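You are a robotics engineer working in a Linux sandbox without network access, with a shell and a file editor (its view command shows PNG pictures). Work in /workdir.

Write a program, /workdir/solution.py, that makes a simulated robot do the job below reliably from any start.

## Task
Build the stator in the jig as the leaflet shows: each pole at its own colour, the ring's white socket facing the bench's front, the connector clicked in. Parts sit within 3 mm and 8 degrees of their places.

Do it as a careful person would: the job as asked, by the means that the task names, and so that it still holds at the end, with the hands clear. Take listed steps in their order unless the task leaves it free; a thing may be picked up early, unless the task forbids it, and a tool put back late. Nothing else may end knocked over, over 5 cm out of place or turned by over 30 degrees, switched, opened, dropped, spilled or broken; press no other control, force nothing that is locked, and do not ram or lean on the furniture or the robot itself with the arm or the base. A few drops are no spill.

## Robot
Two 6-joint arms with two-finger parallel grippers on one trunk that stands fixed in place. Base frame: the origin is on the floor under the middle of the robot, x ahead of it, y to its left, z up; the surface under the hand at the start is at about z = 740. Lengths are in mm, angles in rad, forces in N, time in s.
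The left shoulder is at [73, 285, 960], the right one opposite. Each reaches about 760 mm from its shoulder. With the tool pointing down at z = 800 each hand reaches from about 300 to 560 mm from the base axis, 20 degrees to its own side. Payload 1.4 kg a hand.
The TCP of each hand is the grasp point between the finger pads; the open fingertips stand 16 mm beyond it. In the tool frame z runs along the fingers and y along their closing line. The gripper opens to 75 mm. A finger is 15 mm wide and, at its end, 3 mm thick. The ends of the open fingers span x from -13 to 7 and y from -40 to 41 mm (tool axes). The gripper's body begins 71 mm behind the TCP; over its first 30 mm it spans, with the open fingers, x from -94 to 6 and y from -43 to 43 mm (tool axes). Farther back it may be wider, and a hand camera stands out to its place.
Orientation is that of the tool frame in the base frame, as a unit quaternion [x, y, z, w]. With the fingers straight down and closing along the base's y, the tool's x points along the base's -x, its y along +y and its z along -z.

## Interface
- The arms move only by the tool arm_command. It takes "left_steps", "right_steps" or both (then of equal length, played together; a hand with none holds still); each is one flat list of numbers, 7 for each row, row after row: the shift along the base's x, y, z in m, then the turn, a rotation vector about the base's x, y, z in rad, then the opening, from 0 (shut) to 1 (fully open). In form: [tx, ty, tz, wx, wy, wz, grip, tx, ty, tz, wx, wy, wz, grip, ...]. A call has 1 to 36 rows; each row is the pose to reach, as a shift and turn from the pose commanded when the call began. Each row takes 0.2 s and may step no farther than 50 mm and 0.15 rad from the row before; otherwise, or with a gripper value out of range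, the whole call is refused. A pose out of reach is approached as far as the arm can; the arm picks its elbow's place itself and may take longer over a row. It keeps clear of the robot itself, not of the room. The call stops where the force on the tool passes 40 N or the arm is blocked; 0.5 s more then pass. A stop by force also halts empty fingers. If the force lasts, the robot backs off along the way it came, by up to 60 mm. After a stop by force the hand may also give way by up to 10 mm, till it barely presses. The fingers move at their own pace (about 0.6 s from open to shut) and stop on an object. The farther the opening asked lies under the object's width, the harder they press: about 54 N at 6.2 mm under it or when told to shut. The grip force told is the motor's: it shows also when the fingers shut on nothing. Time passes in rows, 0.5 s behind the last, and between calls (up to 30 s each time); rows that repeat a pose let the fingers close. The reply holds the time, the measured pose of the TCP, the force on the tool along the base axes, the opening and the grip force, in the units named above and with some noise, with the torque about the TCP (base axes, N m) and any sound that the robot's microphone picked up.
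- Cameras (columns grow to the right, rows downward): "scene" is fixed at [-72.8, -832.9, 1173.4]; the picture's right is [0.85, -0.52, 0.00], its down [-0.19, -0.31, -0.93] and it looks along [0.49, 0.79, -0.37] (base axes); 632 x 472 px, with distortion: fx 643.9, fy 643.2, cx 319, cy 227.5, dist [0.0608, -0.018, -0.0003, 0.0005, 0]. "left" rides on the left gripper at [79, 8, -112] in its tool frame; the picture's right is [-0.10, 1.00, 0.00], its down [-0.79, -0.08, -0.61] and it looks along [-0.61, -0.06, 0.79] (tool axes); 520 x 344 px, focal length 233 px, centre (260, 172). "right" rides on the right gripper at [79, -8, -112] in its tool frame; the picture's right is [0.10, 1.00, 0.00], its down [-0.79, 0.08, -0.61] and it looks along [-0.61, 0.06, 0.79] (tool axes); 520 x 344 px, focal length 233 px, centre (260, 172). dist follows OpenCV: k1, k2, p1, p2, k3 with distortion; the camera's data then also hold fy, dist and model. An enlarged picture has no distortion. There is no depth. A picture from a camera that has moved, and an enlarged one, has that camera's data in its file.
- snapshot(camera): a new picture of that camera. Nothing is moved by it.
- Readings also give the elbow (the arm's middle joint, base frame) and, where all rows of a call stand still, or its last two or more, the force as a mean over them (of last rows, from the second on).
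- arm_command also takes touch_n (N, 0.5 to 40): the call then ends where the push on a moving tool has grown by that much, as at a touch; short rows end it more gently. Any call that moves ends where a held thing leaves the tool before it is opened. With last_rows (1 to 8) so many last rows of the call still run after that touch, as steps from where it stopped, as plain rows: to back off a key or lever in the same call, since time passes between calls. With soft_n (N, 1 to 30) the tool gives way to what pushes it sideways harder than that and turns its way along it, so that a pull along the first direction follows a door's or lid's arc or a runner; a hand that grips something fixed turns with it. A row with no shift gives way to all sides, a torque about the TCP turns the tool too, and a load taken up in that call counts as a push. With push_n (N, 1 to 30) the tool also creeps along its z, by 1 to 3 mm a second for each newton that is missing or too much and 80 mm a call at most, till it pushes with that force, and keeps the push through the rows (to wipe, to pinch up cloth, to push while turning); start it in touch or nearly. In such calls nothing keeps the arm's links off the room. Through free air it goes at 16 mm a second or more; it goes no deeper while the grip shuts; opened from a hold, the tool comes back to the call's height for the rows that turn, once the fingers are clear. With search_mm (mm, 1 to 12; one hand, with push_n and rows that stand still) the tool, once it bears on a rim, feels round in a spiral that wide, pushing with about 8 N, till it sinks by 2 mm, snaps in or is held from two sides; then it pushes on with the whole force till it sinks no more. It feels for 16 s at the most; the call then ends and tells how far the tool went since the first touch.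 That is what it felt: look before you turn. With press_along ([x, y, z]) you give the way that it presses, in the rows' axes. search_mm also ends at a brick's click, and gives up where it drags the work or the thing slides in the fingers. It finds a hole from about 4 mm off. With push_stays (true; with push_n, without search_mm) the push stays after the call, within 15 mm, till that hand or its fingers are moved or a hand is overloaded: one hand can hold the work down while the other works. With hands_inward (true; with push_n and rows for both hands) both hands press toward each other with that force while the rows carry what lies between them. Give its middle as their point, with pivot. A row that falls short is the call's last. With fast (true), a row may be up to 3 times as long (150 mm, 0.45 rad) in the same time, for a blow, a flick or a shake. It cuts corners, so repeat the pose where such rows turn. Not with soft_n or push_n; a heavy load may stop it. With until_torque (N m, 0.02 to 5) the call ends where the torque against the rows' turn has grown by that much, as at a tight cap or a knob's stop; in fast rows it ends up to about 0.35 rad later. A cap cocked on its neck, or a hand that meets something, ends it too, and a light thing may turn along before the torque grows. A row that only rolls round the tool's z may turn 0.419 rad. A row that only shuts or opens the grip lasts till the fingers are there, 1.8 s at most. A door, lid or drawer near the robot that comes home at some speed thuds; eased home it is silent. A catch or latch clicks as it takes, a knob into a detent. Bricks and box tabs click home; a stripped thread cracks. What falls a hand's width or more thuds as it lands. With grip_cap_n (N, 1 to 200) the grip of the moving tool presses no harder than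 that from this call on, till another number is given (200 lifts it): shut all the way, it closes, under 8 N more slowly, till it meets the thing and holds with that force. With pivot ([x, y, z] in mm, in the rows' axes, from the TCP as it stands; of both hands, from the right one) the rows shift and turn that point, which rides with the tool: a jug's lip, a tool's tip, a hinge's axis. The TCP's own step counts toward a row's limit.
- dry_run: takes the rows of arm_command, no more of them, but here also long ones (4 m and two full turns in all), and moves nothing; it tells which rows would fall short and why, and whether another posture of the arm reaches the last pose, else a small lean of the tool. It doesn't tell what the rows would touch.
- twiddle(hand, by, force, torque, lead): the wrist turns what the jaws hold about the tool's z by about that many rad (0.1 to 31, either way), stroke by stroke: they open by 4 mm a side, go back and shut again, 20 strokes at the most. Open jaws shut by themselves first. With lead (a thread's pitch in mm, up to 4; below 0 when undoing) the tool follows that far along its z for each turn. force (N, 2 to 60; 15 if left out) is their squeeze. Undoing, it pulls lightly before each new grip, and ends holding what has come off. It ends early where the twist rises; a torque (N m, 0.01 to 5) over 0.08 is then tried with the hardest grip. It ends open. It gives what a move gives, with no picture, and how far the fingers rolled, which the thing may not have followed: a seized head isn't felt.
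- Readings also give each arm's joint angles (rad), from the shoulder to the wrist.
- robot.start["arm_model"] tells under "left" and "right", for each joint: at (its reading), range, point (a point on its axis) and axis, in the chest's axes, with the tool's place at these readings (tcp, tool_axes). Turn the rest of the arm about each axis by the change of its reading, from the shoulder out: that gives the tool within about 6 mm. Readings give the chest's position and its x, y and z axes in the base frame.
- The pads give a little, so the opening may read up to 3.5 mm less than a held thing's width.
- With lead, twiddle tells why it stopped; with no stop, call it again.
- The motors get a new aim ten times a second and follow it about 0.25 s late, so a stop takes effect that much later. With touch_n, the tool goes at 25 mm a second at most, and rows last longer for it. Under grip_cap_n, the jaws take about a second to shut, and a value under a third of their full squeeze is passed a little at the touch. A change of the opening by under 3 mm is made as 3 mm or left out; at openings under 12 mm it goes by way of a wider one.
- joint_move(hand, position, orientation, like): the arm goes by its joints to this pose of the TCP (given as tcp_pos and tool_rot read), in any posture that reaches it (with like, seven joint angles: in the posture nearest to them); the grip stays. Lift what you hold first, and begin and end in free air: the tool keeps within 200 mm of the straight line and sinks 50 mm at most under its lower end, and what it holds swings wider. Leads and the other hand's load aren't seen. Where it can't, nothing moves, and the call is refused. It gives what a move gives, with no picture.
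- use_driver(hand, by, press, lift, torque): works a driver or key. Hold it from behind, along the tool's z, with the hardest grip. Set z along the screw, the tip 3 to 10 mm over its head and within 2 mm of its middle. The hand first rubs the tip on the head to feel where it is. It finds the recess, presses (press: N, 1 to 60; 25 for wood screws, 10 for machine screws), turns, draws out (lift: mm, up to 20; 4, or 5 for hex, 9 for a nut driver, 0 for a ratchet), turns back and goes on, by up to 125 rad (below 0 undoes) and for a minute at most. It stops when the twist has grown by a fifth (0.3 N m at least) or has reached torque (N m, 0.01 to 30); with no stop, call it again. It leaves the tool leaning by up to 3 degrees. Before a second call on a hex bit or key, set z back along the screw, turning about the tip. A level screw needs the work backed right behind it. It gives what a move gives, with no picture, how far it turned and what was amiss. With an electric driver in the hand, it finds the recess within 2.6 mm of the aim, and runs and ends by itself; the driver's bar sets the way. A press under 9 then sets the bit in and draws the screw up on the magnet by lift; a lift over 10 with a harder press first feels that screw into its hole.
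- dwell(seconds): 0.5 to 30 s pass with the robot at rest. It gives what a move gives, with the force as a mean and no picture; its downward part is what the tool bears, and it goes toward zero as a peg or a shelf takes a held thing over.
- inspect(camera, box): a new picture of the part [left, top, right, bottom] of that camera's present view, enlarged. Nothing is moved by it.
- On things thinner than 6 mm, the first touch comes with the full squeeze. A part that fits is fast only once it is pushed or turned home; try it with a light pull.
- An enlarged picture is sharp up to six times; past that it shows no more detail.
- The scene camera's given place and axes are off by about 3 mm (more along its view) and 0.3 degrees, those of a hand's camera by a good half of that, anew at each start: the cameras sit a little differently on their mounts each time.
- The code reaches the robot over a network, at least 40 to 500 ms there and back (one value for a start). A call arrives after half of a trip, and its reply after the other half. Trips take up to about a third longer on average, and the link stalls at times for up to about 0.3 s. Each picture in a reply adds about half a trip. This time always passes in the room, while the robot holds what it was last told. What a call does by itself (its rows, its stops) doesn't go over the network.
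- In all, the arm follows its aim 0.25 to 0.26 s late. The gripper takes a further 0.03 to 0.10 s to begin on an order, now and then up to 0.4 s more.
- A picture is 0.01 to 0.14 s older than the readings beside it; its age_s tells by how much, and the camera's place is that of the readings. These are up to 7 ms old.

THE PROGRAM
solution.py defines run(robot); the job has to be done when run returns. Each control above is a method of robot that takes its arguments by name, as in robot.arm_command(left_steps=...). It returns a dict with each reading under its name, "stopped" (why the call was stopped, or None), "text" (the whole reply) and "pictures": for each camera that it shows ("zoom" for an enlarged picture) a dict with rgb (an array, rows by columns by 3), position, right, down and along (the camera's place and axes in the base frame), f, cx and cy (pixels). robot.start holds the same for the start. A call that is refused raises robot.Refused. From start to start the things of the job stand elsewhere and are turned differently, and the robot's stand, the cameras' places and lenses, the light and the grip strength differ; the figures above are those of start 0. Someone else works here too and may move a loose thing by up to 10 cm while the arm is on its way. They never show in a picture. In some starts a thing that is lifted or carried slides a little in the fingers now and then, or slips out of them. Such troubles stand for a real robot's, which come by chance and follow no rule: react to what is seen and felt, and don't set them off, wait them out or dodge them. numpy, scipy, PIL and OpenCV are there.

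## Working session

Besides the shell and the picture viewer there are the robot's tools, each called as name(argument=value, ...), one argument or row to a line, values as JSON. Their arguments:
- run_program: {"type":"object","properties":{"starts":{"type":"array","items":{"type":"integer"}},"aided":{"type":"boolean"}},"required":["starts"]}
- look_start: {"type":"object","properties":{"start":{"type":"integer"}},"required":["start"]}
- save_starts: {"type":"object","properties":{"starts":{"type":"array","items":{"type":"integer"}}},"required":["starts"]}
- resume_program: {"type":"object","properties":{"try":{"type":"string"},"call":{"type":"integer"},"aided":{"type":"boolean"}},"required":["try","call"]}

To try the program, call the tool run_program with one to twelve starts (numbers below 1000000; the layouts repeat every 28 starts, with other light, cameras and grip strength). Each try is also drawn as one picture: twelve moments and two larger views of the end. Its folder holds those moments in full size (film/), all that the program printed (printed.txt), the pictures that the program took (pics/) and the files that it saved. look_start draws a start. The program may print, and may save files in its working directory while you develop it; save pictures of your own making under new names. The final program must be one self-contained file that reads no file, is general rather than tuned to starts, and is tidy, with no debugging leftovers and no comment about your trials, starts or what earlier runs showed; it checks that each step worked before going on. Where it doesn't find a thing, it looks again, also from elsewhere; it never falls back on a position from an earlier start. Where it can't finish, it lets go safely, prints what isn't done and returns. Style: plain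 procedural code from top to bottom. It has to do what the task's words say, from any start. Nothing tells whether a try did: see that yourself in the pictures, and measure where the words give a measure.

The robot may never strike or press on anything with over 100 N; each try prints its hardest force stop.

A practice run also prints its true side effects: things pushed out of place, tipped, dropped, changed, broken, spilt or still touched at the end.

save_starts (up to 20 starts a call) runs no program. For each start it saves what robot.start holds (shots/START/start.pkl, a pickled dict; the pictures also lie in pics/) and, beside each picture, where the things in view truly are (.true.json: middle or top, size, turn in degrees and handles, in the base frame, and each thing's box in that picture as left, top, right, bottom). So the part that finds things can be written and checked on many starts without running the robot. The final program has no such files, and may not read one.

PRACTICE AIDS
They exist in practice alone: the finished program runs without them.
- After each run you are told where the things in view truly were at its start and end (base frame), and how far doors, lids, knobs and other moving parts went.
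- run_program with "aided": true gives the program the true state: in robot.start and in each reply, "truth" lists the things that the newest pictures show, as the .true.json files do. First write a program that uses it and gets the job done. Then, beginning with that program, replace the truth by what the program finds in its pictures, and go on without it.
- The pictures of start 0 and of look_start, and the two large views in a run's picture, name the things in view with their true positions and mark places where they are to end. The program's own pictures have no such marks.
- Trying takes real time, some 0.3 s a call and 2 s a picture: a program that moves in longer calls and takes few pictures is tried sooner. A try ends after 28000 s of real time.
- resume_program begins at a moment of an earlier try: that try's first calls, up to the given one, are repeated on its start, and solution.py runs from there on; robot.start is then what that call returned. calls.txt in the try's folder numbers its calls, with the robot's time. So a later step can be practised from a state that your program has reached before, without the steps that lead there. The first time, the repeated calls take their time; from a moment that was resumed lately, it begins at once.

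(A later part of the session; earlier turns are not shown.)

View /workdir/tmp/a.png

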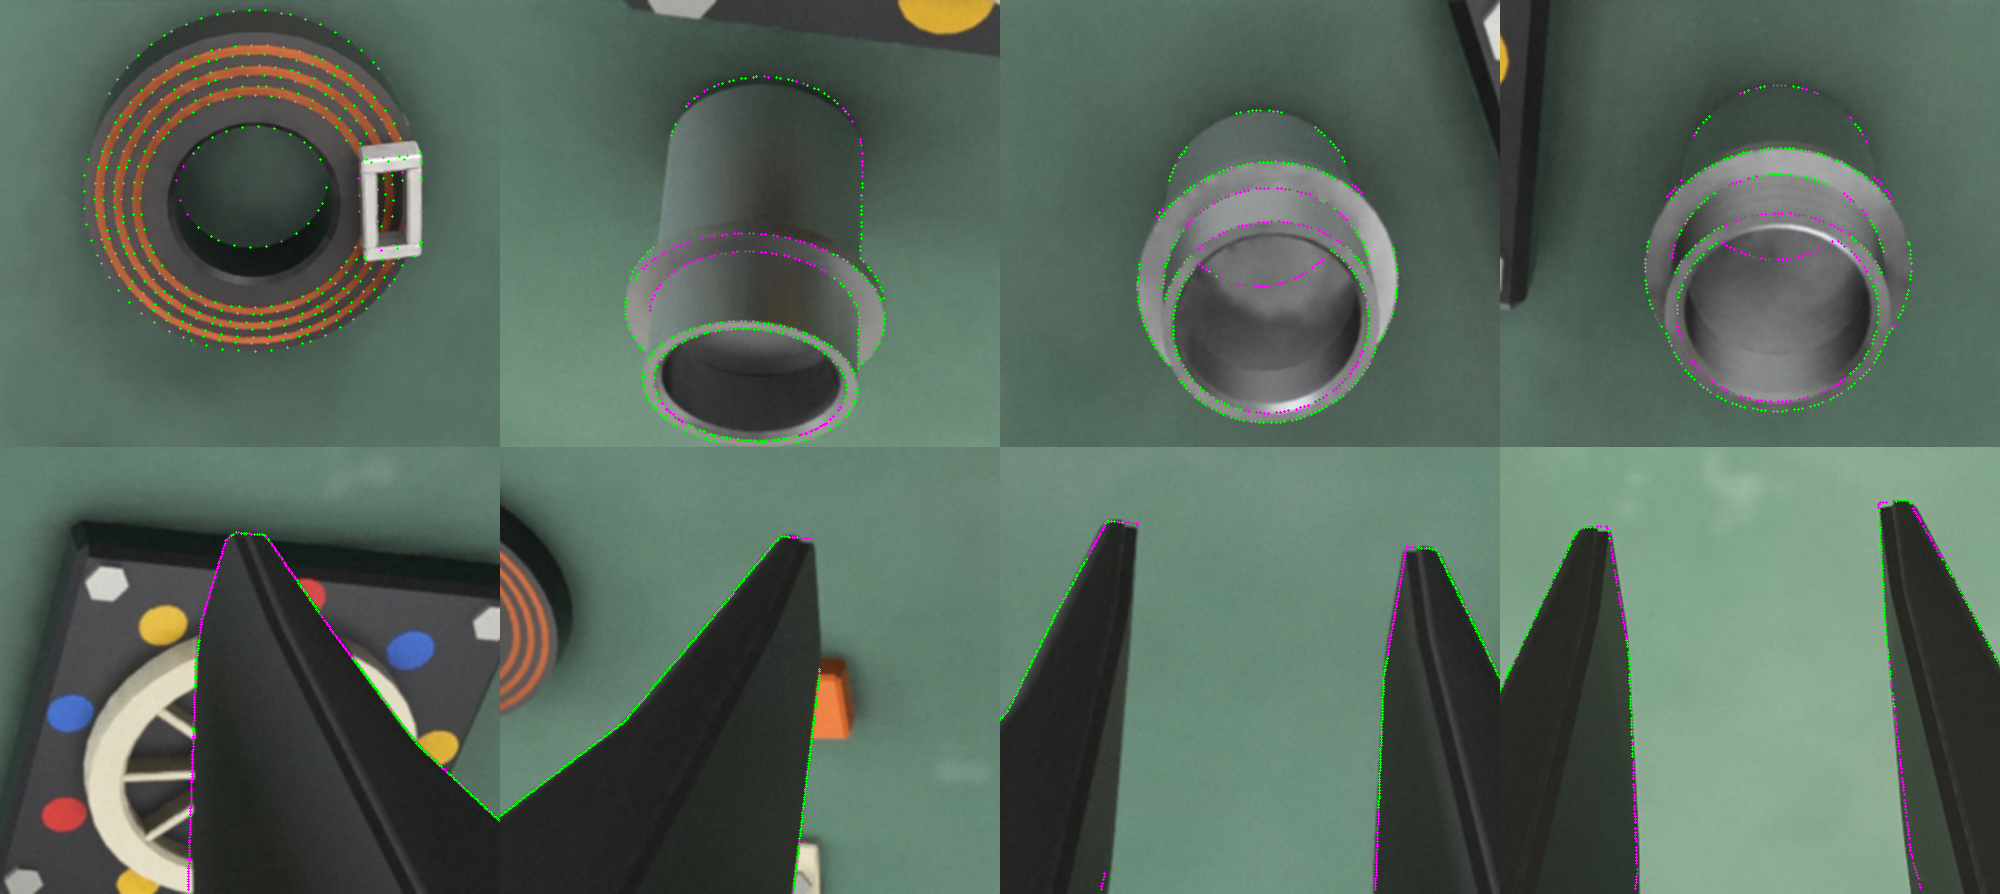

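```bash
cd /workdir && ls && ls dev runs && cat dev/kin.py && cat dev/vis.py
```

```text
dev
pics
runs
shots
solution.py
start0
tmp
tools
dev:
exp.py
kin.py
shapes0.py
vis.py

runs:
002_start0
003_start0
004_start0
004_start28
005_start0
006_start56
007_start56
008_start112
008_start84
import numpy as np, cv2, pickle, time, os
from scipy.spatial.transform import Rotation as Rot
BASE={'left':np.array([60.,300.,960.]),'right':np.array([60.,-300.,960.])}
L0,L1,L2,L3=20.,264.,252.24,74.0
BEND=0.24017
WRIST=np.array([-44.,0.,-166.3])
def rx(a): c,s=np.cos(a),np.sin(a); return np.array([[1,0,0],[0,c,-s],[0,s,c]])
def ry(a): c,s=np.cos(a),np.sin(a); return np.array([[c,0,s],[0,1,0],[-s,0,c]])
def rz(a): c,s=np.cos(a),np.sin(a); return np.array([[c,-s,0],[s,c,0],[0,0,1]])
def pose(R=np.eye(3),p=(0,0,0)):
    T=np.eye(4);T[:3,:3]=R;T[:3,3]=p;return T
def inv(T): return pose(T[:3,:3].T,-T[:3,:3].T@T[:3,3])
DOWN=ry(np.pi)
def fk(hand,q):
    a=q[1]; b=q[1]+q[2]-BEND; c=q[1]+q[2]+q[3]
    W=np.array([L0+L1*np.sin(a)+L2*np.sin(b)+L3*np.sin(c),0,L1*np.cos(a)+L2*np.cos(b)+L3*np.cos(c)])
    R=rz(q[0])@ry(c)@rx(q[4])@rz(q[5])
    return pose(R,BASE[hand]+rz(q[0])@W-R@WRIST)
def ik(hand,T):
    W=T[:3,3]+T[:3,:3]@WRIST-BASE[hand]
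    q0=np.arctan2(W[1],W[0])
    M=rz(-q0)@T[:3,:3]
    c=np.arctan2(M[0,2],M[2,2])%(2*np.pi); q4=-np.arcsin(np.clip(M[1,2],-1,1)); q5=np.arctan2(M[1,0],M[1,1])
    r=np.hypot(W[0],W[1])-L0-L3*np.sin(c); z=W[2]-L3*np.cos(c)
    k=(r*r+z*z-L1*L1-L2*L2)/(2*L1*L2)
    if abs(k)>1: return None
    e=np.arccos(k); a=np.arctan2(r,z)-np.arctan2(L2*np.sin(e),L1+L2*np.cos(e))
    return np.array([q0,a,e+BEND,c-a-e-BEND,q4,q5])
def read_pose(r,hand): return pose(Rot.from_quat(r[hand+'_tool_rot']).as_matrix(),r[hand+'_tcp_pos'])
def cam_pose(c): return pose(Rot.from_matrix(np.array([c['right'],c['down'],c['along']]).T).as_matrix(),c['position'])
def rv(R): return Rot.from_matrix(R[:3,:3]).as_rotvec()
def read_joints(r,hand):
    T=read_pose(r,hand)
    q=np.array(r[hand+'_joint angles'])[[0,1,3,4,5,6]]-[0,0,0,0,np.pi/2,0]
    if hand=='left': q=q*[-1,1,1,1,-1,-1]
    def res(x):
        F=fk(hand,x); el=BASE[hand]+rz(x[0])@[L0+L1*np.sin(x[1]),0,L1*np.cos(x[1])]
        return np.r_[(F-T)[:3,3]/0.1,rv(F[:3,:3]@T[:3,:3].T)/0.001,(x-q)/0.0007,(el-r[hand+'_elbow'])/0.1]
    r0=res(q); Jm=np.array([(res(q+d)-r0)/1e-5 for d in np.eye(6)*1e-5]).T
    d=np.linalg.lstsq(Jm,-r0,rcond=None)[0]
    read_joints.res=r0+Jm@d
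    return q+d
def apply(T,p): return np.asarray(p)@T[:3,:3].T+T[:3,3]
def jac(hand,q):
    T=fk(hand,q)
    return np.array([np.r_[(fk(hand,q+d)-T)[:3,3],rv(fk(hand,q+d)[:3,:3]@T[:3,:3].T)]/1e-6 for d in np.eye(6)*1e-6]).T
# ---------------------------------------------------------------- shapes

RED, YELLOW, BLUE, ORANGE, LIGHT, DARK, PLAIN, BENCH = range(8)


def loft(rings, paints):
    """A mesh through closed outlines, listed from below; one paint for each band between two of them."""
    a = np.array(rings, float)
    b = np.roll(a, -1, 1)
    normal = np.cross(b[1:] - a[:-1], a[1:] - b[:-1])
    normal /= np.linalg.norm(normal, axis=2, keepdims=True) + 1e-12
    paint = np.repeat(np.array(paints)[:, None], a.shape[1], 1)
    upright = np.stack([a[:-1], a[1:], normal, np.roll(normal, 1, 1)], 2).reshape(-1, 4, 3)
    level = np.stack([a[1:-1], b[1:-1], normal[:-1], normal[1:]], 2).reshape(-1, 4, 3)
    return {'faces': np.concatenate([np.stack(t, 2).reshape(-1, 3, 3)
                                     for t in ((a[:-1], b[:-1], b[1:]), (a[:-1], b[1:], a[1:]))]),
            'normals': np.tile(normal.reshape(-1, 3), (2, 1)),
            'paints': np.tile(paint.ravel(), 2),
            'edges': np.concatenate([upright, level]),
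            'seams': np.r_[np.zeros(len(upright), bool), (paint[:-1] != paint[1:]).ravel()]}


def joined(meshes):
    return {key: np.concatenate([m[key] for m in meshes]) for key in meshes[0]}


def moved(mesh, T):
    edges = mesh['edges'] @ T[:3, :3].T
    edges[:, :2] += T[:3, 3]
    return dict(mesh, faces=apply(T, mesh['faces']), normals=mesh['normals'] @ T[:3, :3].T, edges=edges)


def turned(profile, paints, sides=36):
    """A solid of revolution from (radius, height) points."""
    a = np.arange(sides) * 2 * np.pi / sides
    return loft([np.c_[r * np.cos(a), r * np.sin(a), np.full(sides, z)] for r, z in profile], paints)


def stacked(levels, paint, top=None):
    """A closed solid through (outline, height) levels."""
    rings = [np.c_[outline, np.full(len(outline), z)] for outline, z in levels]
    ends = [np.tile(r.mean(0), (len(r), 1)) for r in (rings[0], rings[-1])]
    return loft([ends[0]] + rings + [ends[1]], [paint] * len(rings) + [paint if top is None else top])


def oblong(x0, x1, y0, y1):
    return [(x0, y0), (x1, y0), (x1, y1), (x0, y1)]


def block(x0, x1, y0, y1, z0, z1, bevel, paint, top=None):
    def outline(inset, c):
        a, b, d, e = x0 + inset, x1 - inset, y0 + inset, y1 - inset
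        return [(a + c, d), (b - c, d), (b, d + c), (b, e - c), (b - c, e), (a + c, e), (a, e - c), (a, d + c)]
    small, full = outline(bevel, 0.01), outline(0, bevel)
    return stacked([(small, z0), (full, z0 + bevel), (full, z1 - bevel), (small, z1)], paint, top)


# ---------------------------------------------------------------- pictures

def ramp(x, a, b):
    return np.clip((x - a) / (b - a), 0, 1)


def make_view(picture, gain, T):
    """A colour-balanced picture, a map of each paint in it, and its camera."""
    rgb = cv2.GaussianBlur(picture['rgb'].astype(np.float32) * np.float32(gain), (0, 0), 0.7)
    hue, _, value = cv2.split(cv2.cvtColor(rgb, cv2.COLOR_RGB2HSV))
    hue = np.where(hue > 300, hue - 360, hue)
    r, g, b = cv2.split(rgb)
    tint = (value - np.minimum(np.minimum(r, g), b)) / (value + 8)
    vivid = ramp(tint, 0.3, 0.48)
    green = ramp((g - r) / (g + 8), 0.06, 0.16) * ramp((g - b) / (g + 8), -0.1, 0.02)
    maps = [vivid * ramp(hue, 15, 9) * ramp(hue, -30, -15),
            vivid * ramp(hue, 27, 34) * ramp(hue, 75, 58),
            vivid * ramp(hue, 190, 208) * ramp(hue, 260, 240),
            vivid * ramp(hue, 6, 12) * ramp(hue, 35, 28),
            (1 - vivid) * (1 - green) * ramp(r, 85, 170),
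            (1 - vivid) * np.maximum((1 - green) * ramp(g, 150, 95), ramp(g, 80, 45)),
            np.zeros_like(r),
            (1 - vivid) * green * ramp(g, 45, 80)]
    return {'rgb': rgb, 'maps': np.array(maps, np.float32), 'T': T, 'f': picture['f'],
            'centre': np.array([picture['cx'], picture['cy']]) - 0.5, 'size': np.array(rgb.shape[1::-1])}


def project(view, points):
    p = apply(inv(view['T']), points)
    depth = np.maximum(p[..., 2], 1.0)
    return view['centre'] + view['f'] * p[..., :2] / depth[..., None], depth


def on_level(view, pixels, z):
    """Where the rays through these pixels meet the height z."""
    xy = (np.asarray(pixels, float) - view['centre']) / view['f']
    ray = np.concatenate([xy, np.ones_like(xy[..., :1])], -1) @ view['T'][:3, :3].T
    return view['T'][:3, 3] + ray * (z - view['T'][2, 3]) / np.minimum(ray[..., 2:], -1e-3)


def cast(view, mesh, pixels):
    """The nearest face of the mesh at each pixel (-1 for none) and its depth."""
    uv, depth = project(view, mesh['faces'])
    u, v = uv[:, 1] - uv[:, 0], uv[:, 2] - uv[:, 0]
    keep = np.flatnonzero((u[:, 0] * v[:, 1] - u[:, 1] * v[:, 0] < -1e-2) & (depth.min(1) > 5)
                          & (uv.max(1) >= pixels.min(0)).all(1) & (uv.min(1) <= pixels.max(0)).all(1))
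    face, near = np.full(len(pixels), -1), np.zeros(len(pixels))
    if len(keep):
        low, high = uv[keep].min(1), uv[keep].max(1)
        x, y = pixels[:, :1], pixels[:, 1:]
        i, k = np.nonzero((x >= low[:, 0]) & (x <= high[:, 0]) & (y >= low[:, 1]) & (y <= high[:, 1]))
        solve = np.linalg.inv(np.concatenate([uv[keep], np.ones((len(keep), 3, 1))], 2))
        share = np.einsum('ni,nij->nj', np.c_[pixels[i], np.ones(len(i))], solve[k])
        inside = (share > -1e-6).all(1)
        i, k = i[inside], keep[k[inside]]
        nearness = (share[inside] / depth[k]).sum(1)
        order = np.argsort(nearness)
        face[i[order]], near[i[order]] = k[order], nearness[order]
    return face, 1 / np.maximum(near, 1e-6)


def outline(view, mesh, T, others=(), count=400):
    """Points on the edges of the mesh at pose T that the view should show, with the paint on either side."""
    edges = mesh['edges']
    facing = np.einsum('nij,nj->ni', edges[:, 2:], apply(inv(T), view['T'][:3, 3]) - edges[:, 0]) > 0
    sharp = np.einsum('ni,ni->n', edges[:, 2], edges[:, 3]) < 0.85
    index = np.flatnonzero((facing[:, 0] != facing[:, 1]) | (facing[:, 0] & (sharp | mesh['seams'])))
    ends = project(view, apply(T, edges[index, :2]))[0]
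    span = ends[:, 1] - ends[:, 0]
    length = np.linalg.norm(span, axis=1) * ((ends.max(1) > 0) & (ends.min(1) < view['size'])).all(1) + 1e-9
    total = np.cumsum(length)
    at = np.arange(0.5, total[-1], max(total[-1] / (3 * count), 2.0))
    k = np.searchsorted(total, at)
    part = 1 - (total[k] - at) / length[k]
    points = edges[index[k], 0] + part[:, None] * (edges[index[k], 1] - edges[index[k], 0])
    across = span[k, ::-1] * [1, -1] / length[k, None]
    uv, depth = project(view, apply(T, points))
    found = {'points': points, 'across': across, 'paints': np.zeros((len(k), 2), int), 'edge': index[k], 'part': part}
    if not len(k):
        return found
    scene = joined([moved(mesh, T), *others])
    face, hit = (a.reshape(4, -1) for a in
                 cast(view, scene, np.concatenate([uv + s * across for s in (-2.6, -0.4, 0.4, 2.6)])))
    own = (face >= 0) & (face < len(mesh['faces']))
    paint = np.where(face >= 0, scene['paints'][face], BENCH)
    normal = scene['normals'][face]
    bend = np.einsum('kni,kni->kn', normal[:-1], normal[1:])
    slack = 0.4 + 2 * depth / view['f']
    seen = ((own & (np.abs(hit - depth) < slack))[1:3].any(0) & (hit[1:3] > depth - 4 * slack).all(0)
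            & (own | (hit > depth - slack)).all(0) & ((uv > 3) & (uv < view['size'] - 4)).all(1))
    steady = (paint[0] == paint[1]) & (paint[2] == paint[3])
    crease = (bend[1] < 0.85) & (bend[0] > 0.9) & (bend[2] > 0.9) & (paint[1] != DARK) & (paint[1] != PLAIN)
    found['paints'] = np.where(own, paint, np.where(paint == BENCH, BENCH, PLAIN))[1:3].T
    found['paints'][paint[1] == paint[2]] = PLAIN
    keep = np.flatnonzero(seen & steady & ((paint[1] != paint[2]) | crease))
    keep = keep[np.linspace(0, len(keep) - 1, min(len(keep), count)).astype(int)]
    return {key: value[keep] for key, value in found.items()}


def trace(view, line, T, reach):
    """Looks across each outline point for its edge in the picture; gives the pixels and how clear each is."""
    uv = project(view, apply(T, line['points']))[0]
    steps = np.arange(-reach - 4, reach + 5)
    x, y = (np.float32(uv[:, i, None] + line['across'][:, i, None] * steps) for i in (0, 1))
    rows = np.arange(len(uv))
    colour = cv2.remap(view['rgb'], x, y, cv2.INTER_LINEAR, borderMode=cv2.BORDER_REPLICATE)
    slope = np.linalg.norm(np.gradient(colour, axis=1), axis=2)
    maps = np.array([cv2.remap(m, x, y, cv2.INTER_LINEAR, borderMode=cv2.BORDER_REPLICATE) for m in view['maps']])
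    maps[BENCH] *= 0.4
    side = maps[line['paints'][:, 0], rows] - maps[line['paints'][:, 1], rows]
    change = (side[:, 1:-7] + side[:, 2:-6] - side[:, 6:-2] - side[:, 7:-1]) / 2
    agree = np.where((line['paints'] >= PLAIN).all(1)[:, None], 0.6, ramp(change, 0.05, 0.6))
    before, here, after = slope[:, 3:-5], slope[:, 4:-4], slope[:, 5:-3]
    clear = agree * ramp(here, 2, 4) * here / (here + 8) * ((here >= before) & (here > after))
    best = np.argmax(clear * (1 - 0.4 * (steps[4:-4] / reach) ** 2), 1)
    a, b, c = before[rows, best], here[rows, best], after[rows, best]
    shift = steps[4:-4][best] + np.clip(0.5 * (a - c) / np.minimum(a - 2 * b + c, -1e-6), -0.5, 0.5)
    return uv + shift[:, None] * line['across'], clear[rows, best]


def nudged(T, step):
    """The pose shifted, and turned about its own origin, along the base's axes."""
    return pose(Rot.from_rotvec(step[3:]).as_matrix() @ T[:3, :3], T[:3, 3] + step[:3])


def offset(A, B):
    """The step that takes pose B to pose A."""
    return np.r_[A[:3, 3] - B[:3, 3], Rot.from_matrix(A[:3, :3] @ B[:3, :3].T).as_rotvec()]


def fit(views, mesh, T, doubt, others=(), reaches=(8, 4, 2), prior=None, count=400):
    """Draws the mesh's edges onto those in the views. doubt is the spread (mm, rad) of the prior pose.
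    Gives the pose and the share of its outline that the pictures bear out."""
    prior = T if prior is None else prior
    stiff = np.diag(1 / np.array(doubt, float) ** 2)
    for reach in reaches:
        lines = [(v, outline(v, mesh, T, others, count)) for v in views]
        traces = [(v, line, *trace(v, line, T, reach)) for v, line in lines if len(line['points']) > 10]
        if not traces:
            return T, 0.0
        for spread in (reach, reach / 2, reach / 4, reach / 4):
            H, g, good = stiff.copy(), stiff @ offset(prior, T), []
            for view, line, pixels, clear in traces:
                points = apply(T, line['points'])
                uv, depth = project(view, points)
                n = line['across']
                miss = np.einsum('ni,ni->n', pixels - uv, n)
                pull = np.c_[view['f'] * n, -np.einsum('ni,ni->n', uv - view['centre'], n)] / depth[:, None]
                pull = pull @ view['T'][:3, :3].T
                J = np.c_[pull, np.cross(points - T[:3, 3], pull)]
                weight = clear / (1 + (miss / spread) ** 2) ** 2 * 0.5
                H += J.T @ (J * weight[:, None])
                g += J.T @ (miss * weight)
                good.append((clear > 0.15) & (np.abs(miss) < 1.2))
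            T = nudged(T, np.linalg.solve(H, g))
    fit.H = H; fit.traces = traces
    return T, float(np.concatenate(good).mean())


def slide(view, mesh, T, radius, others=(), level=True):
    """Shifts the mesh by up to radius (mm) to where its paints best match the view; gives the pose and a score."""
    line = outline(view, mesh, T, others, 150)
    painted = line['paints'].min(1, initial=BENCH) < PLAIN
    if painted.sum() < 10:
        return T, 0.0
    points, across, paints = apply(T, line['points'][painted]), line['across'][painted], line['paints'][painted]
    uv, depth = project(view, points)
    cell = int(np.clip(view['f'] / depth.mean() * 0.6, 1, 4))
    r = int(radius * view['f'] / depth.mean() / cell) + 1
    pad = r + 4
    if (cell, pad) not in view:
        small = [cv2.resize(m, None, fx=1 / cell, fy=1 / cell, interpolation=cv2.INTER_AREA) for m in view['maps']]
        small[BENCH] = small[BENCH] * 0.4
        view[cell, pad] = np.pad(small, ((0, 0), (pad, pad), (pad, pad)), 'edge')
    maps = view[cell, pad]
    score = np.zeros((2 * r + 1, 2 * r + 1), np.float32)
    for sign in (1, -1):
        corner = np.rint((uv + 0.5) / cell - 0.5 - sign * 1.3 * across).astype(int) + pad - r
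        for (x, y), (a, b) in zip(corner, paints):
            window = maps[:, y:y + 2 * r + 1, x:x + 2 * r + 1]
            score += sign * (window[a] - window[b])
    y, x = np.unravel_index(np.argmax(score), score.shape)
    middle = points.mean(0)
    at, depth = project(view, middle)
    shift = np.array([x - r, y - r]) * cell
    if level:
        step = on_level(view, at + shift, middle[2]) - middle
    else:
        step = view['T'][:3, :2] @ shift * depth / view['f']
    return pose(T[:3, :3], T[:3, 3] + step), float(score[y, x] / len(uv))
```

```bash
cd /workdir && cat dev/shapes0.py && cat dev/exp.py && cat tools/ident.py 2>/dev/null || cat ident.py
```

```text
def jig_mesh(p):
    m=[block(-p['w'],p['w'],-p['w'],p['w'],-p['h'],0,p['bev'],DARK),
       turned([(p['ro'],0),(p['ro'],p['nh']),(p['ri']+p['c'],p['nh']),(p['ri'],p['nh']-p['cz']),(p['ri'],0),(0,0.02)],[LIGHT]*4+[DARK]),
       turned([(p['hub']+.01,0.03),(p['hub'],0.03),(p['hub'],p['hh']-p['hcz']),(p['hub']-p['hc'],p['hh']),(0,p['hh'])],[DARK]+[LIGHT]*3)]
    for k in range(9):
        a=np.radians(180+40*k)
        m.append(moved(turned([(p['dr'],0),(p['dr'],p['dz']),(0,p['dz'])],[k%3]*2,24),pose(rz(a),rz(a)@[p['dR'],0,0])))
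        t=p['t']
        m.append(moved(stacked([(oblong(11,29,-t,t),0.04),(oblong(11,29,-t,t),p['th']-p['tcz']),(oblong(11,29,-t+p['tc'],t-p['tc']),p['th'])],LIGHT),pose(rz(a+np.radians(20)))))
    for x in (-1,1):
        for y in (-1,1):
            m.append(moved(turned([(p['br'],0),(p['br'],p['bh']),(0,p['bh'])],[PLAIN,LIGHT],6),pose(rz(np.pi/2),[x*p["bx"],y*p["bx"],0])))
    return joined(m)
JIG0=dict(w=50,h=12,bev=2,ro=35,ri=28,c=.8,cz=.8,nh=6,hub=13.3,hh=6,hc=1.2,hcz=1.2,dr=5,dz=.3,dR=43,t=.9,th=5.5,tc=.3,tcz=.3,br=5,bh=2,bx=42)
def pole_mesh(p,paint):
    def o(a,b,c,d,e): return [(a,-b),(c,-d),(e,0),(c,d),(a,b)]
    top=np.array(o(p['a'],p['b'],p['c'],p['d'],p['e']));foot=o(p['fa'],p['fb'],p['fc'],p['fd'],p['fe'])
    return joined([stacked([(foot,0),(foot,p['z1'])],paint),stacked([(top,p['z1']),(top,p['z2'])],PLAIN),stacked([(top,p['z2']),(top,p['z3'])],paint)])
POLE0=dict(a=-7,b=4.4,c=5.3,d=9,e=7,fa=-7,fb=3.4,fc=5.5,fd=8,fe=7,z1=6.5,z2=22,z3=26)
JIG1={k:v*0.977 for k,v in {'w': 50.22, 'h': 15.61, 'bev': 2.03, 'ro': 36.97, 'ri': 28.66, 'c': 1.26, 'cz': 1.57, 'nh': 7.2, 'hub': 12.73, 'hh': 7.2, 'hc': 1.26, 'hcz': 1.55, 'dr': 5.12, 'dz': 0.3, 'dR': 43.5, 't': 1.05, 'th': 6.15, 'tc': 0.3, 'tcz': 0.3, 'br': 4.65, 'bh': 1.55, 'bx': 43.1}.items()}
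def shell_mesh(p):
    return turned([(p['ri']+p['c'],0),(p['ro'],0),(p['ro'],p['h']),(p['ri']+p['c'],p['h']),(p['ri'],p['h']-p['cz']),(p['ri'],p['bz']),(p['ri']+p['c'],0)],[PLAIN,PLAIN,LIGHT,PLAIN,PLAIN,PLAIN],48)
SHELL0=dict(ri=28,ro=30.5,h=23,c=0.8,cz=1,bz=1.5)
def slot(p,z0,z1,paint):
    a,b,c,d,e=p['sa'],p['sb'],p['sc'],p['sd'],p['se']
    return [block(a,c,-b-e,b+e,z0-1,z1,e,paint),block(-c,-a,-b-e,b+e,z0-1,z1,e,paint),block(-c,c,b,d,z0-1,z1,e,paint),block(-c,c,-d,-b,z0-1,z1,e,paint)]
def ring_mesh(p):
    h=p['h']; w=p['w']
    pr=[(p['ri'],0),(p['ro'],0),(p['ro'],h)]
    for k in ('t3','t2','t1'): pr+=[(p[k]+w,h+p['tz']),(p[k]-w,h+p['tz'])]
    pr+=[(p['ri']+p['c'],h),(p['ri'],h-p['cz']),(p['ri'],0),(p['ri']+.1,0)]
    return joined([turned(pr,[DARK,DARK]+[DARK,ORANGE]*3+[DARK]*4,40)]+[moved(m,pose(np.eye(3),[-p['sx'],0,0])) for m in slot(p,h,p['sh'],LIGHT)])
RING0=dict(ri=13.4,ro=27.5,h=12,w=.9,t1=18.5,t2=21.8,t3=25.1,tz=.1,c=1,cz=1,sx=21.5,sh=18,sa=2.5,sb=6.5,sc=4.7,sd=8.7,se=.4)
def can_mesh(p):
    return turned([(0,0),(p['r']-p['c'],0),(p['r'],p['c']),(p['r'],p['f0']),(p['fr'],p['f0']),(p['fr'],p['f1']),(p['r'],p['f1']),(p['r'],p['h']),(p['ri'],p['h']),(p['ri'],3),(0,3)],[PLAIN]*5+[LIGHT,PLAIN,LIGHT,PLAIN,PLAIN],36)
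CAN0=dict(r=12.5,c=1,f0=25,f1=27.5,fr=15.5,h=38,ri=10.5)
def conn_mesh(p):
    return joined([block(-p['a'],p['a'],-p['b'],p['b'],p['z0'],p['z1']+1,p['e'],YELLOW),block(-p['c'],p['c'],-p['d'],p['d'],p['z1'],20,p['f'],ORANGE)])
CONN0=dict(a=2,b=6,z0=0,z1=5,e=.4,c=4.5,d=8.5,f=1)
def holder_mesh(p):
    return joined([block(-p['a'],p['a'],-p['b'],p['b'],0,p['h'],.4,LIGHT)]+slot(p,p['h'],p['sh'],LIGHT))
HOLD0=dict(a=11,b=24,h=3,sh=9,sa=2.6,sb=6.6,sc=6.6,sd=10.6,se=.6)
def finger_mesh(p,gap):
    lv=[(oblong(p['x'+k+'0'],p['x'+k+'1'],gap/2+p['g'+k],gap/2+p['t'+k]),p['z'+k]) for k in 'edcba']
    m=stacked(lv,DARK)
    m2=stacked([([(x,-y) for x,y in o][::-1],z) for o,z in lv],DARK)
    return joined([m,m2])
FING0=dict(xa0=-5,xa1=5,ga=0,ta=2.2,za=16, xb0=-7,xb1=6.2,gb=0,tb=3,zb=15, xc0=-22,xc1=6.2,gc=0,tc=5.5,zc=0,xd0=-36,xd1=6.2,gd=0,td=8,zd=-14,xe0=-65,xe1=6.2,ge=1,te=19,ze=-38)
def can_mesh(p):
    return turned([(0,0),(p['r']-p['c'],0),(p['r'],p['cz']),(p['r'],p['f0']),(p['fr'],p['f0']),(p['fr'],p['f1']),(p['r'],p['f1']),(p['r'],p['h']),(p['ri']+p['ic'],p['h']),(p['ri'],p['h']-p['iz']),(p['ri'],p['b']),(0,p['b'])],[PLAIN]*5+[LIGHT,PLAIN,LIGHT,PLAIN,PLAIN,LIGHT],36)
CAN0=dict(r=12.5,c=1.5,cz=2,f0=26,f1=28,fr=15.5,h=38,ri=10.3,ic=.7,iz=.7,b=2)
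def ring_mesh(p):
    h=p['h']; w=p['w']
    pr=[(p['ri'],0),(p['ro']-p['bc'],0),(p['ro'],p['bz']),(p['ro'],h)]
    for k in ('t3','t2','t1'): pr+=[(p[k]+w,h+p['tz']),(p[k]-w,h+p['tz'])]
    pr+=[(p['ri']+p['c'],h),(p['ri'],h-p['cz']),(p['ri'],p['iz']),(p['ri']+.1,p['iz'])]
    return joined([turned(pr,[DARK]*3+[DARK,ORANGE]*3+[DARK]*4,40)]+[moved(m,pose(np.eye(3),[-p['sx'],0,0])) for m in slot(p,h,p['sh'],LIGHT)])
RING0=dict(ri=12.9,ro=27.5,h=12,w=.67,t1=19.13,t2=22.13,t3=25.14,tz=.1,c=1.46,cz=2,sx=21.85,sh=18,sa=2.36,sb=6.36,sc=4.63,sd=8.65,se=.4,bc=1,bz=1,iz=0)
CAM={'right':pose(Rot.from_rotvec([-0.535,-0.483,1.4145]).as_matrix(),[79.9,-6.35,-111.8]),'left':pose(Rot.from_rotvec([-0.4973,-0.5476,1.6012]).as_matrix(),[79.75,7.8,-110.9])}
S={}
LOG=[]
def begin(robot):
    S['robot']=robot
    S['cmd']={h:read_pose(robot.start,h) for h in BASE}
    S['grip']={h:1. for h in BASE}
    S['r']={h:robot.start for h in BASE}
def send(h,Ts,tag='',**kw):
    C=S['cmd'][h]
    rows=[list((T[:3,3]-C[:3,3])/1000)+list(rv(T[:3,:3]@C[:3,:3].T))+[S['grip'][h]] for T in Ts]
    r=S['robot'].arm_command(**{h+'_steps':[float(x) for x in np.ravel(rows)]},**kw)
    S['cmd'][h]=Ts[-1]; S['r'][h]=r
    if r['stopped']: print('STOP',r['text'])
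    LOG.append(dict(kind='move',hand=h,cmd=Ts[-1],r=r,tag=tag,n=len(Ts)))
    return r
def go(h,T,hold=0,tag='',v=25,w=0.12,**kw):
    C=S['cmd'][h]; d=T[:3,3]-C[:3,3]; o=rv(T[:3,:3]@C[:3,:3].T)
    n=int(max(np.linalg.norm(d)/v,np.linalg.norm(o)/w))+1
    Ts=[pose(Rot.from_rotvec(o*k/n).as_matrix()@C[:3,:3],C[:3,3]+d*k/n) for k in range(1,n+1)]+[T]*hold
    for i in range(0,len(Ts),36): r=send(h,Ts[i:i+36],tag,**kw)
    return r
def tool(p,yaw=0,tilt=0,roll=0): return pose(rz(np.radians(yaw))@ry(np.pi+np.radians(tilt))@rx(np.radians(roll)),p)
def zoom(h,P,half,tag=''):
    v=(inv(read_pose(S['r'][h],h)@CAM[h])@np.r_[P,1])[:3]
    u=260+233.1*v[0]/v[2]; w=172+233.1*v[1]/v[2]; s=half*233.1/v[2]
    u=np.clip(u,1.51*s,520-1.51*s); w=np.clip(w,s,344-s)
    q=S['robot'].inspect(camera=h,box=[float(x) for x in (u-s*1.51,w-s,u+s*1.51,w+s)])
    LOG.append(dict(kind='pic',hand=h,pic=q['pictures']['zoom'],tag=tag,cmd=S['cmd'][h],r=S['r'][h]))
def szoom(P,half,tag=''):
    c=S['robot'].start['pictures']['scene']
    v=(inv(cam_pose(c))@np.r_[P,1])[:3]
    u=c['cx']+c['f']*v[0]/v[2]; w=c['cy']+c['f']*v[1]/v[2]; s=half*c['f']/v[2]
    q=S['robot'].inspect(camera='scene',box=[float(x) for x in (u-s*1.34,w-s,u+s*1.34,w+s)])
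    LOG.append(dict(kind='pic',hand='scene',pic=q['pictures']['zoom'],tag=tag))
def save(): pickle.dump(LOG,open('log.pkl','wb'))
import os; os.environ["OPENBLAS_NUM_THREADS"]="1"
import sys; sys.path[:0]=['dev','tools']
exec(open('dev/kin.py').read()); exec(open('dev/vis.py').read()); exec(open('dev/shapes0.py').read())
from plot import *
from scipy.optimize import least_squares
np.set_printoptions(precision=2,suppress=True,linewidth=170)
def draw(view,mesh,T,others=(),s=2,txt=''):
    im=cv2.resize(np.clip(view['rgb'],0,255).astype(np.uint8),None,fx=s,fy=s,interpolation=cv2.INTER_CUBIC)
    l=outline(view,mesh,T,others)
    if len(l['points']):
        uv=project(view,apply(T,l['points']))[0]; px,cl=trace(view,l,T,2)
        for u,p,c in zip(uv,px,cl):
            ok=c>0.15 and np.linalg.norm(u-p)<1.2
            cv2.circle(im,tuple(int(x) for x in np.rint((u+.5)*s-.5)),1,(0,255,0) if ok else (255,0,255),-1)
    cv2.putText(im,txt,(4,14),0,0.5,(255,255,0),1,16)
    return im
def bundle(views,Ts,build,p,free,reach=3,others=None,fixpose=False):
    data=[]
    for i,(v,T) in enumerate(zip(views,Ts)):
        l=outline(v,build(p,i),T,others[i] if others else (),700); px,cl=trace(v,l,T,reach); data.append((l,px,cl))
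    x0=np.array([p[k] for k in free],float)
    def res(x):
        q=dict(p,**dict(zip(free,x))); E=build(q,0)['edges']; out=[(x[:len(free)]-x0)*0.3,x[len(free):]*(1e4 if fixpose else 0.01)]
        for i,(v,T,(l,px,cl)) in enumerate(zip(views,Ts,data)):
            P=E[l['edge'],0]+l['part'][:,None]*(E[l['edge'],1]-E[l['edge'],0])
            uv=project(v,apply(nudged(T,x[len(free)+6*i:][:6]),P))[0]
            out.append(((px-uv)*l['across']).sum(1)*np.sqrt(cl))
        return np.concatenate(out)
    r=least_squares(res,np.r_[x0,np.zeros(6*len(Ts))],loss='cauchy',f_scale=0.12*reach,x_scale='jac',max_nfev=25)
    return dict(p,**dict(zip(free,r.x))),[nudged(T,r.x[len(free)+6*i:][:6]) for i,T in enumerate(Ts)],np.median(np.abs(r.fun[r.fun!=0]))
def pp(p): print({k:round(float(v),2) for k,v in p.items()})
def pics(run): return [e for e in pickle.load(open(f'runs/{run}/log.pkl','rb')) if e['kind']=='pic']
def mv(e,gain=(1,1,1)): return make_view(e['pic'],gain,cam_pose(e['pic']))
LOOSE=[30,30,30,.2,.2,.2]
```

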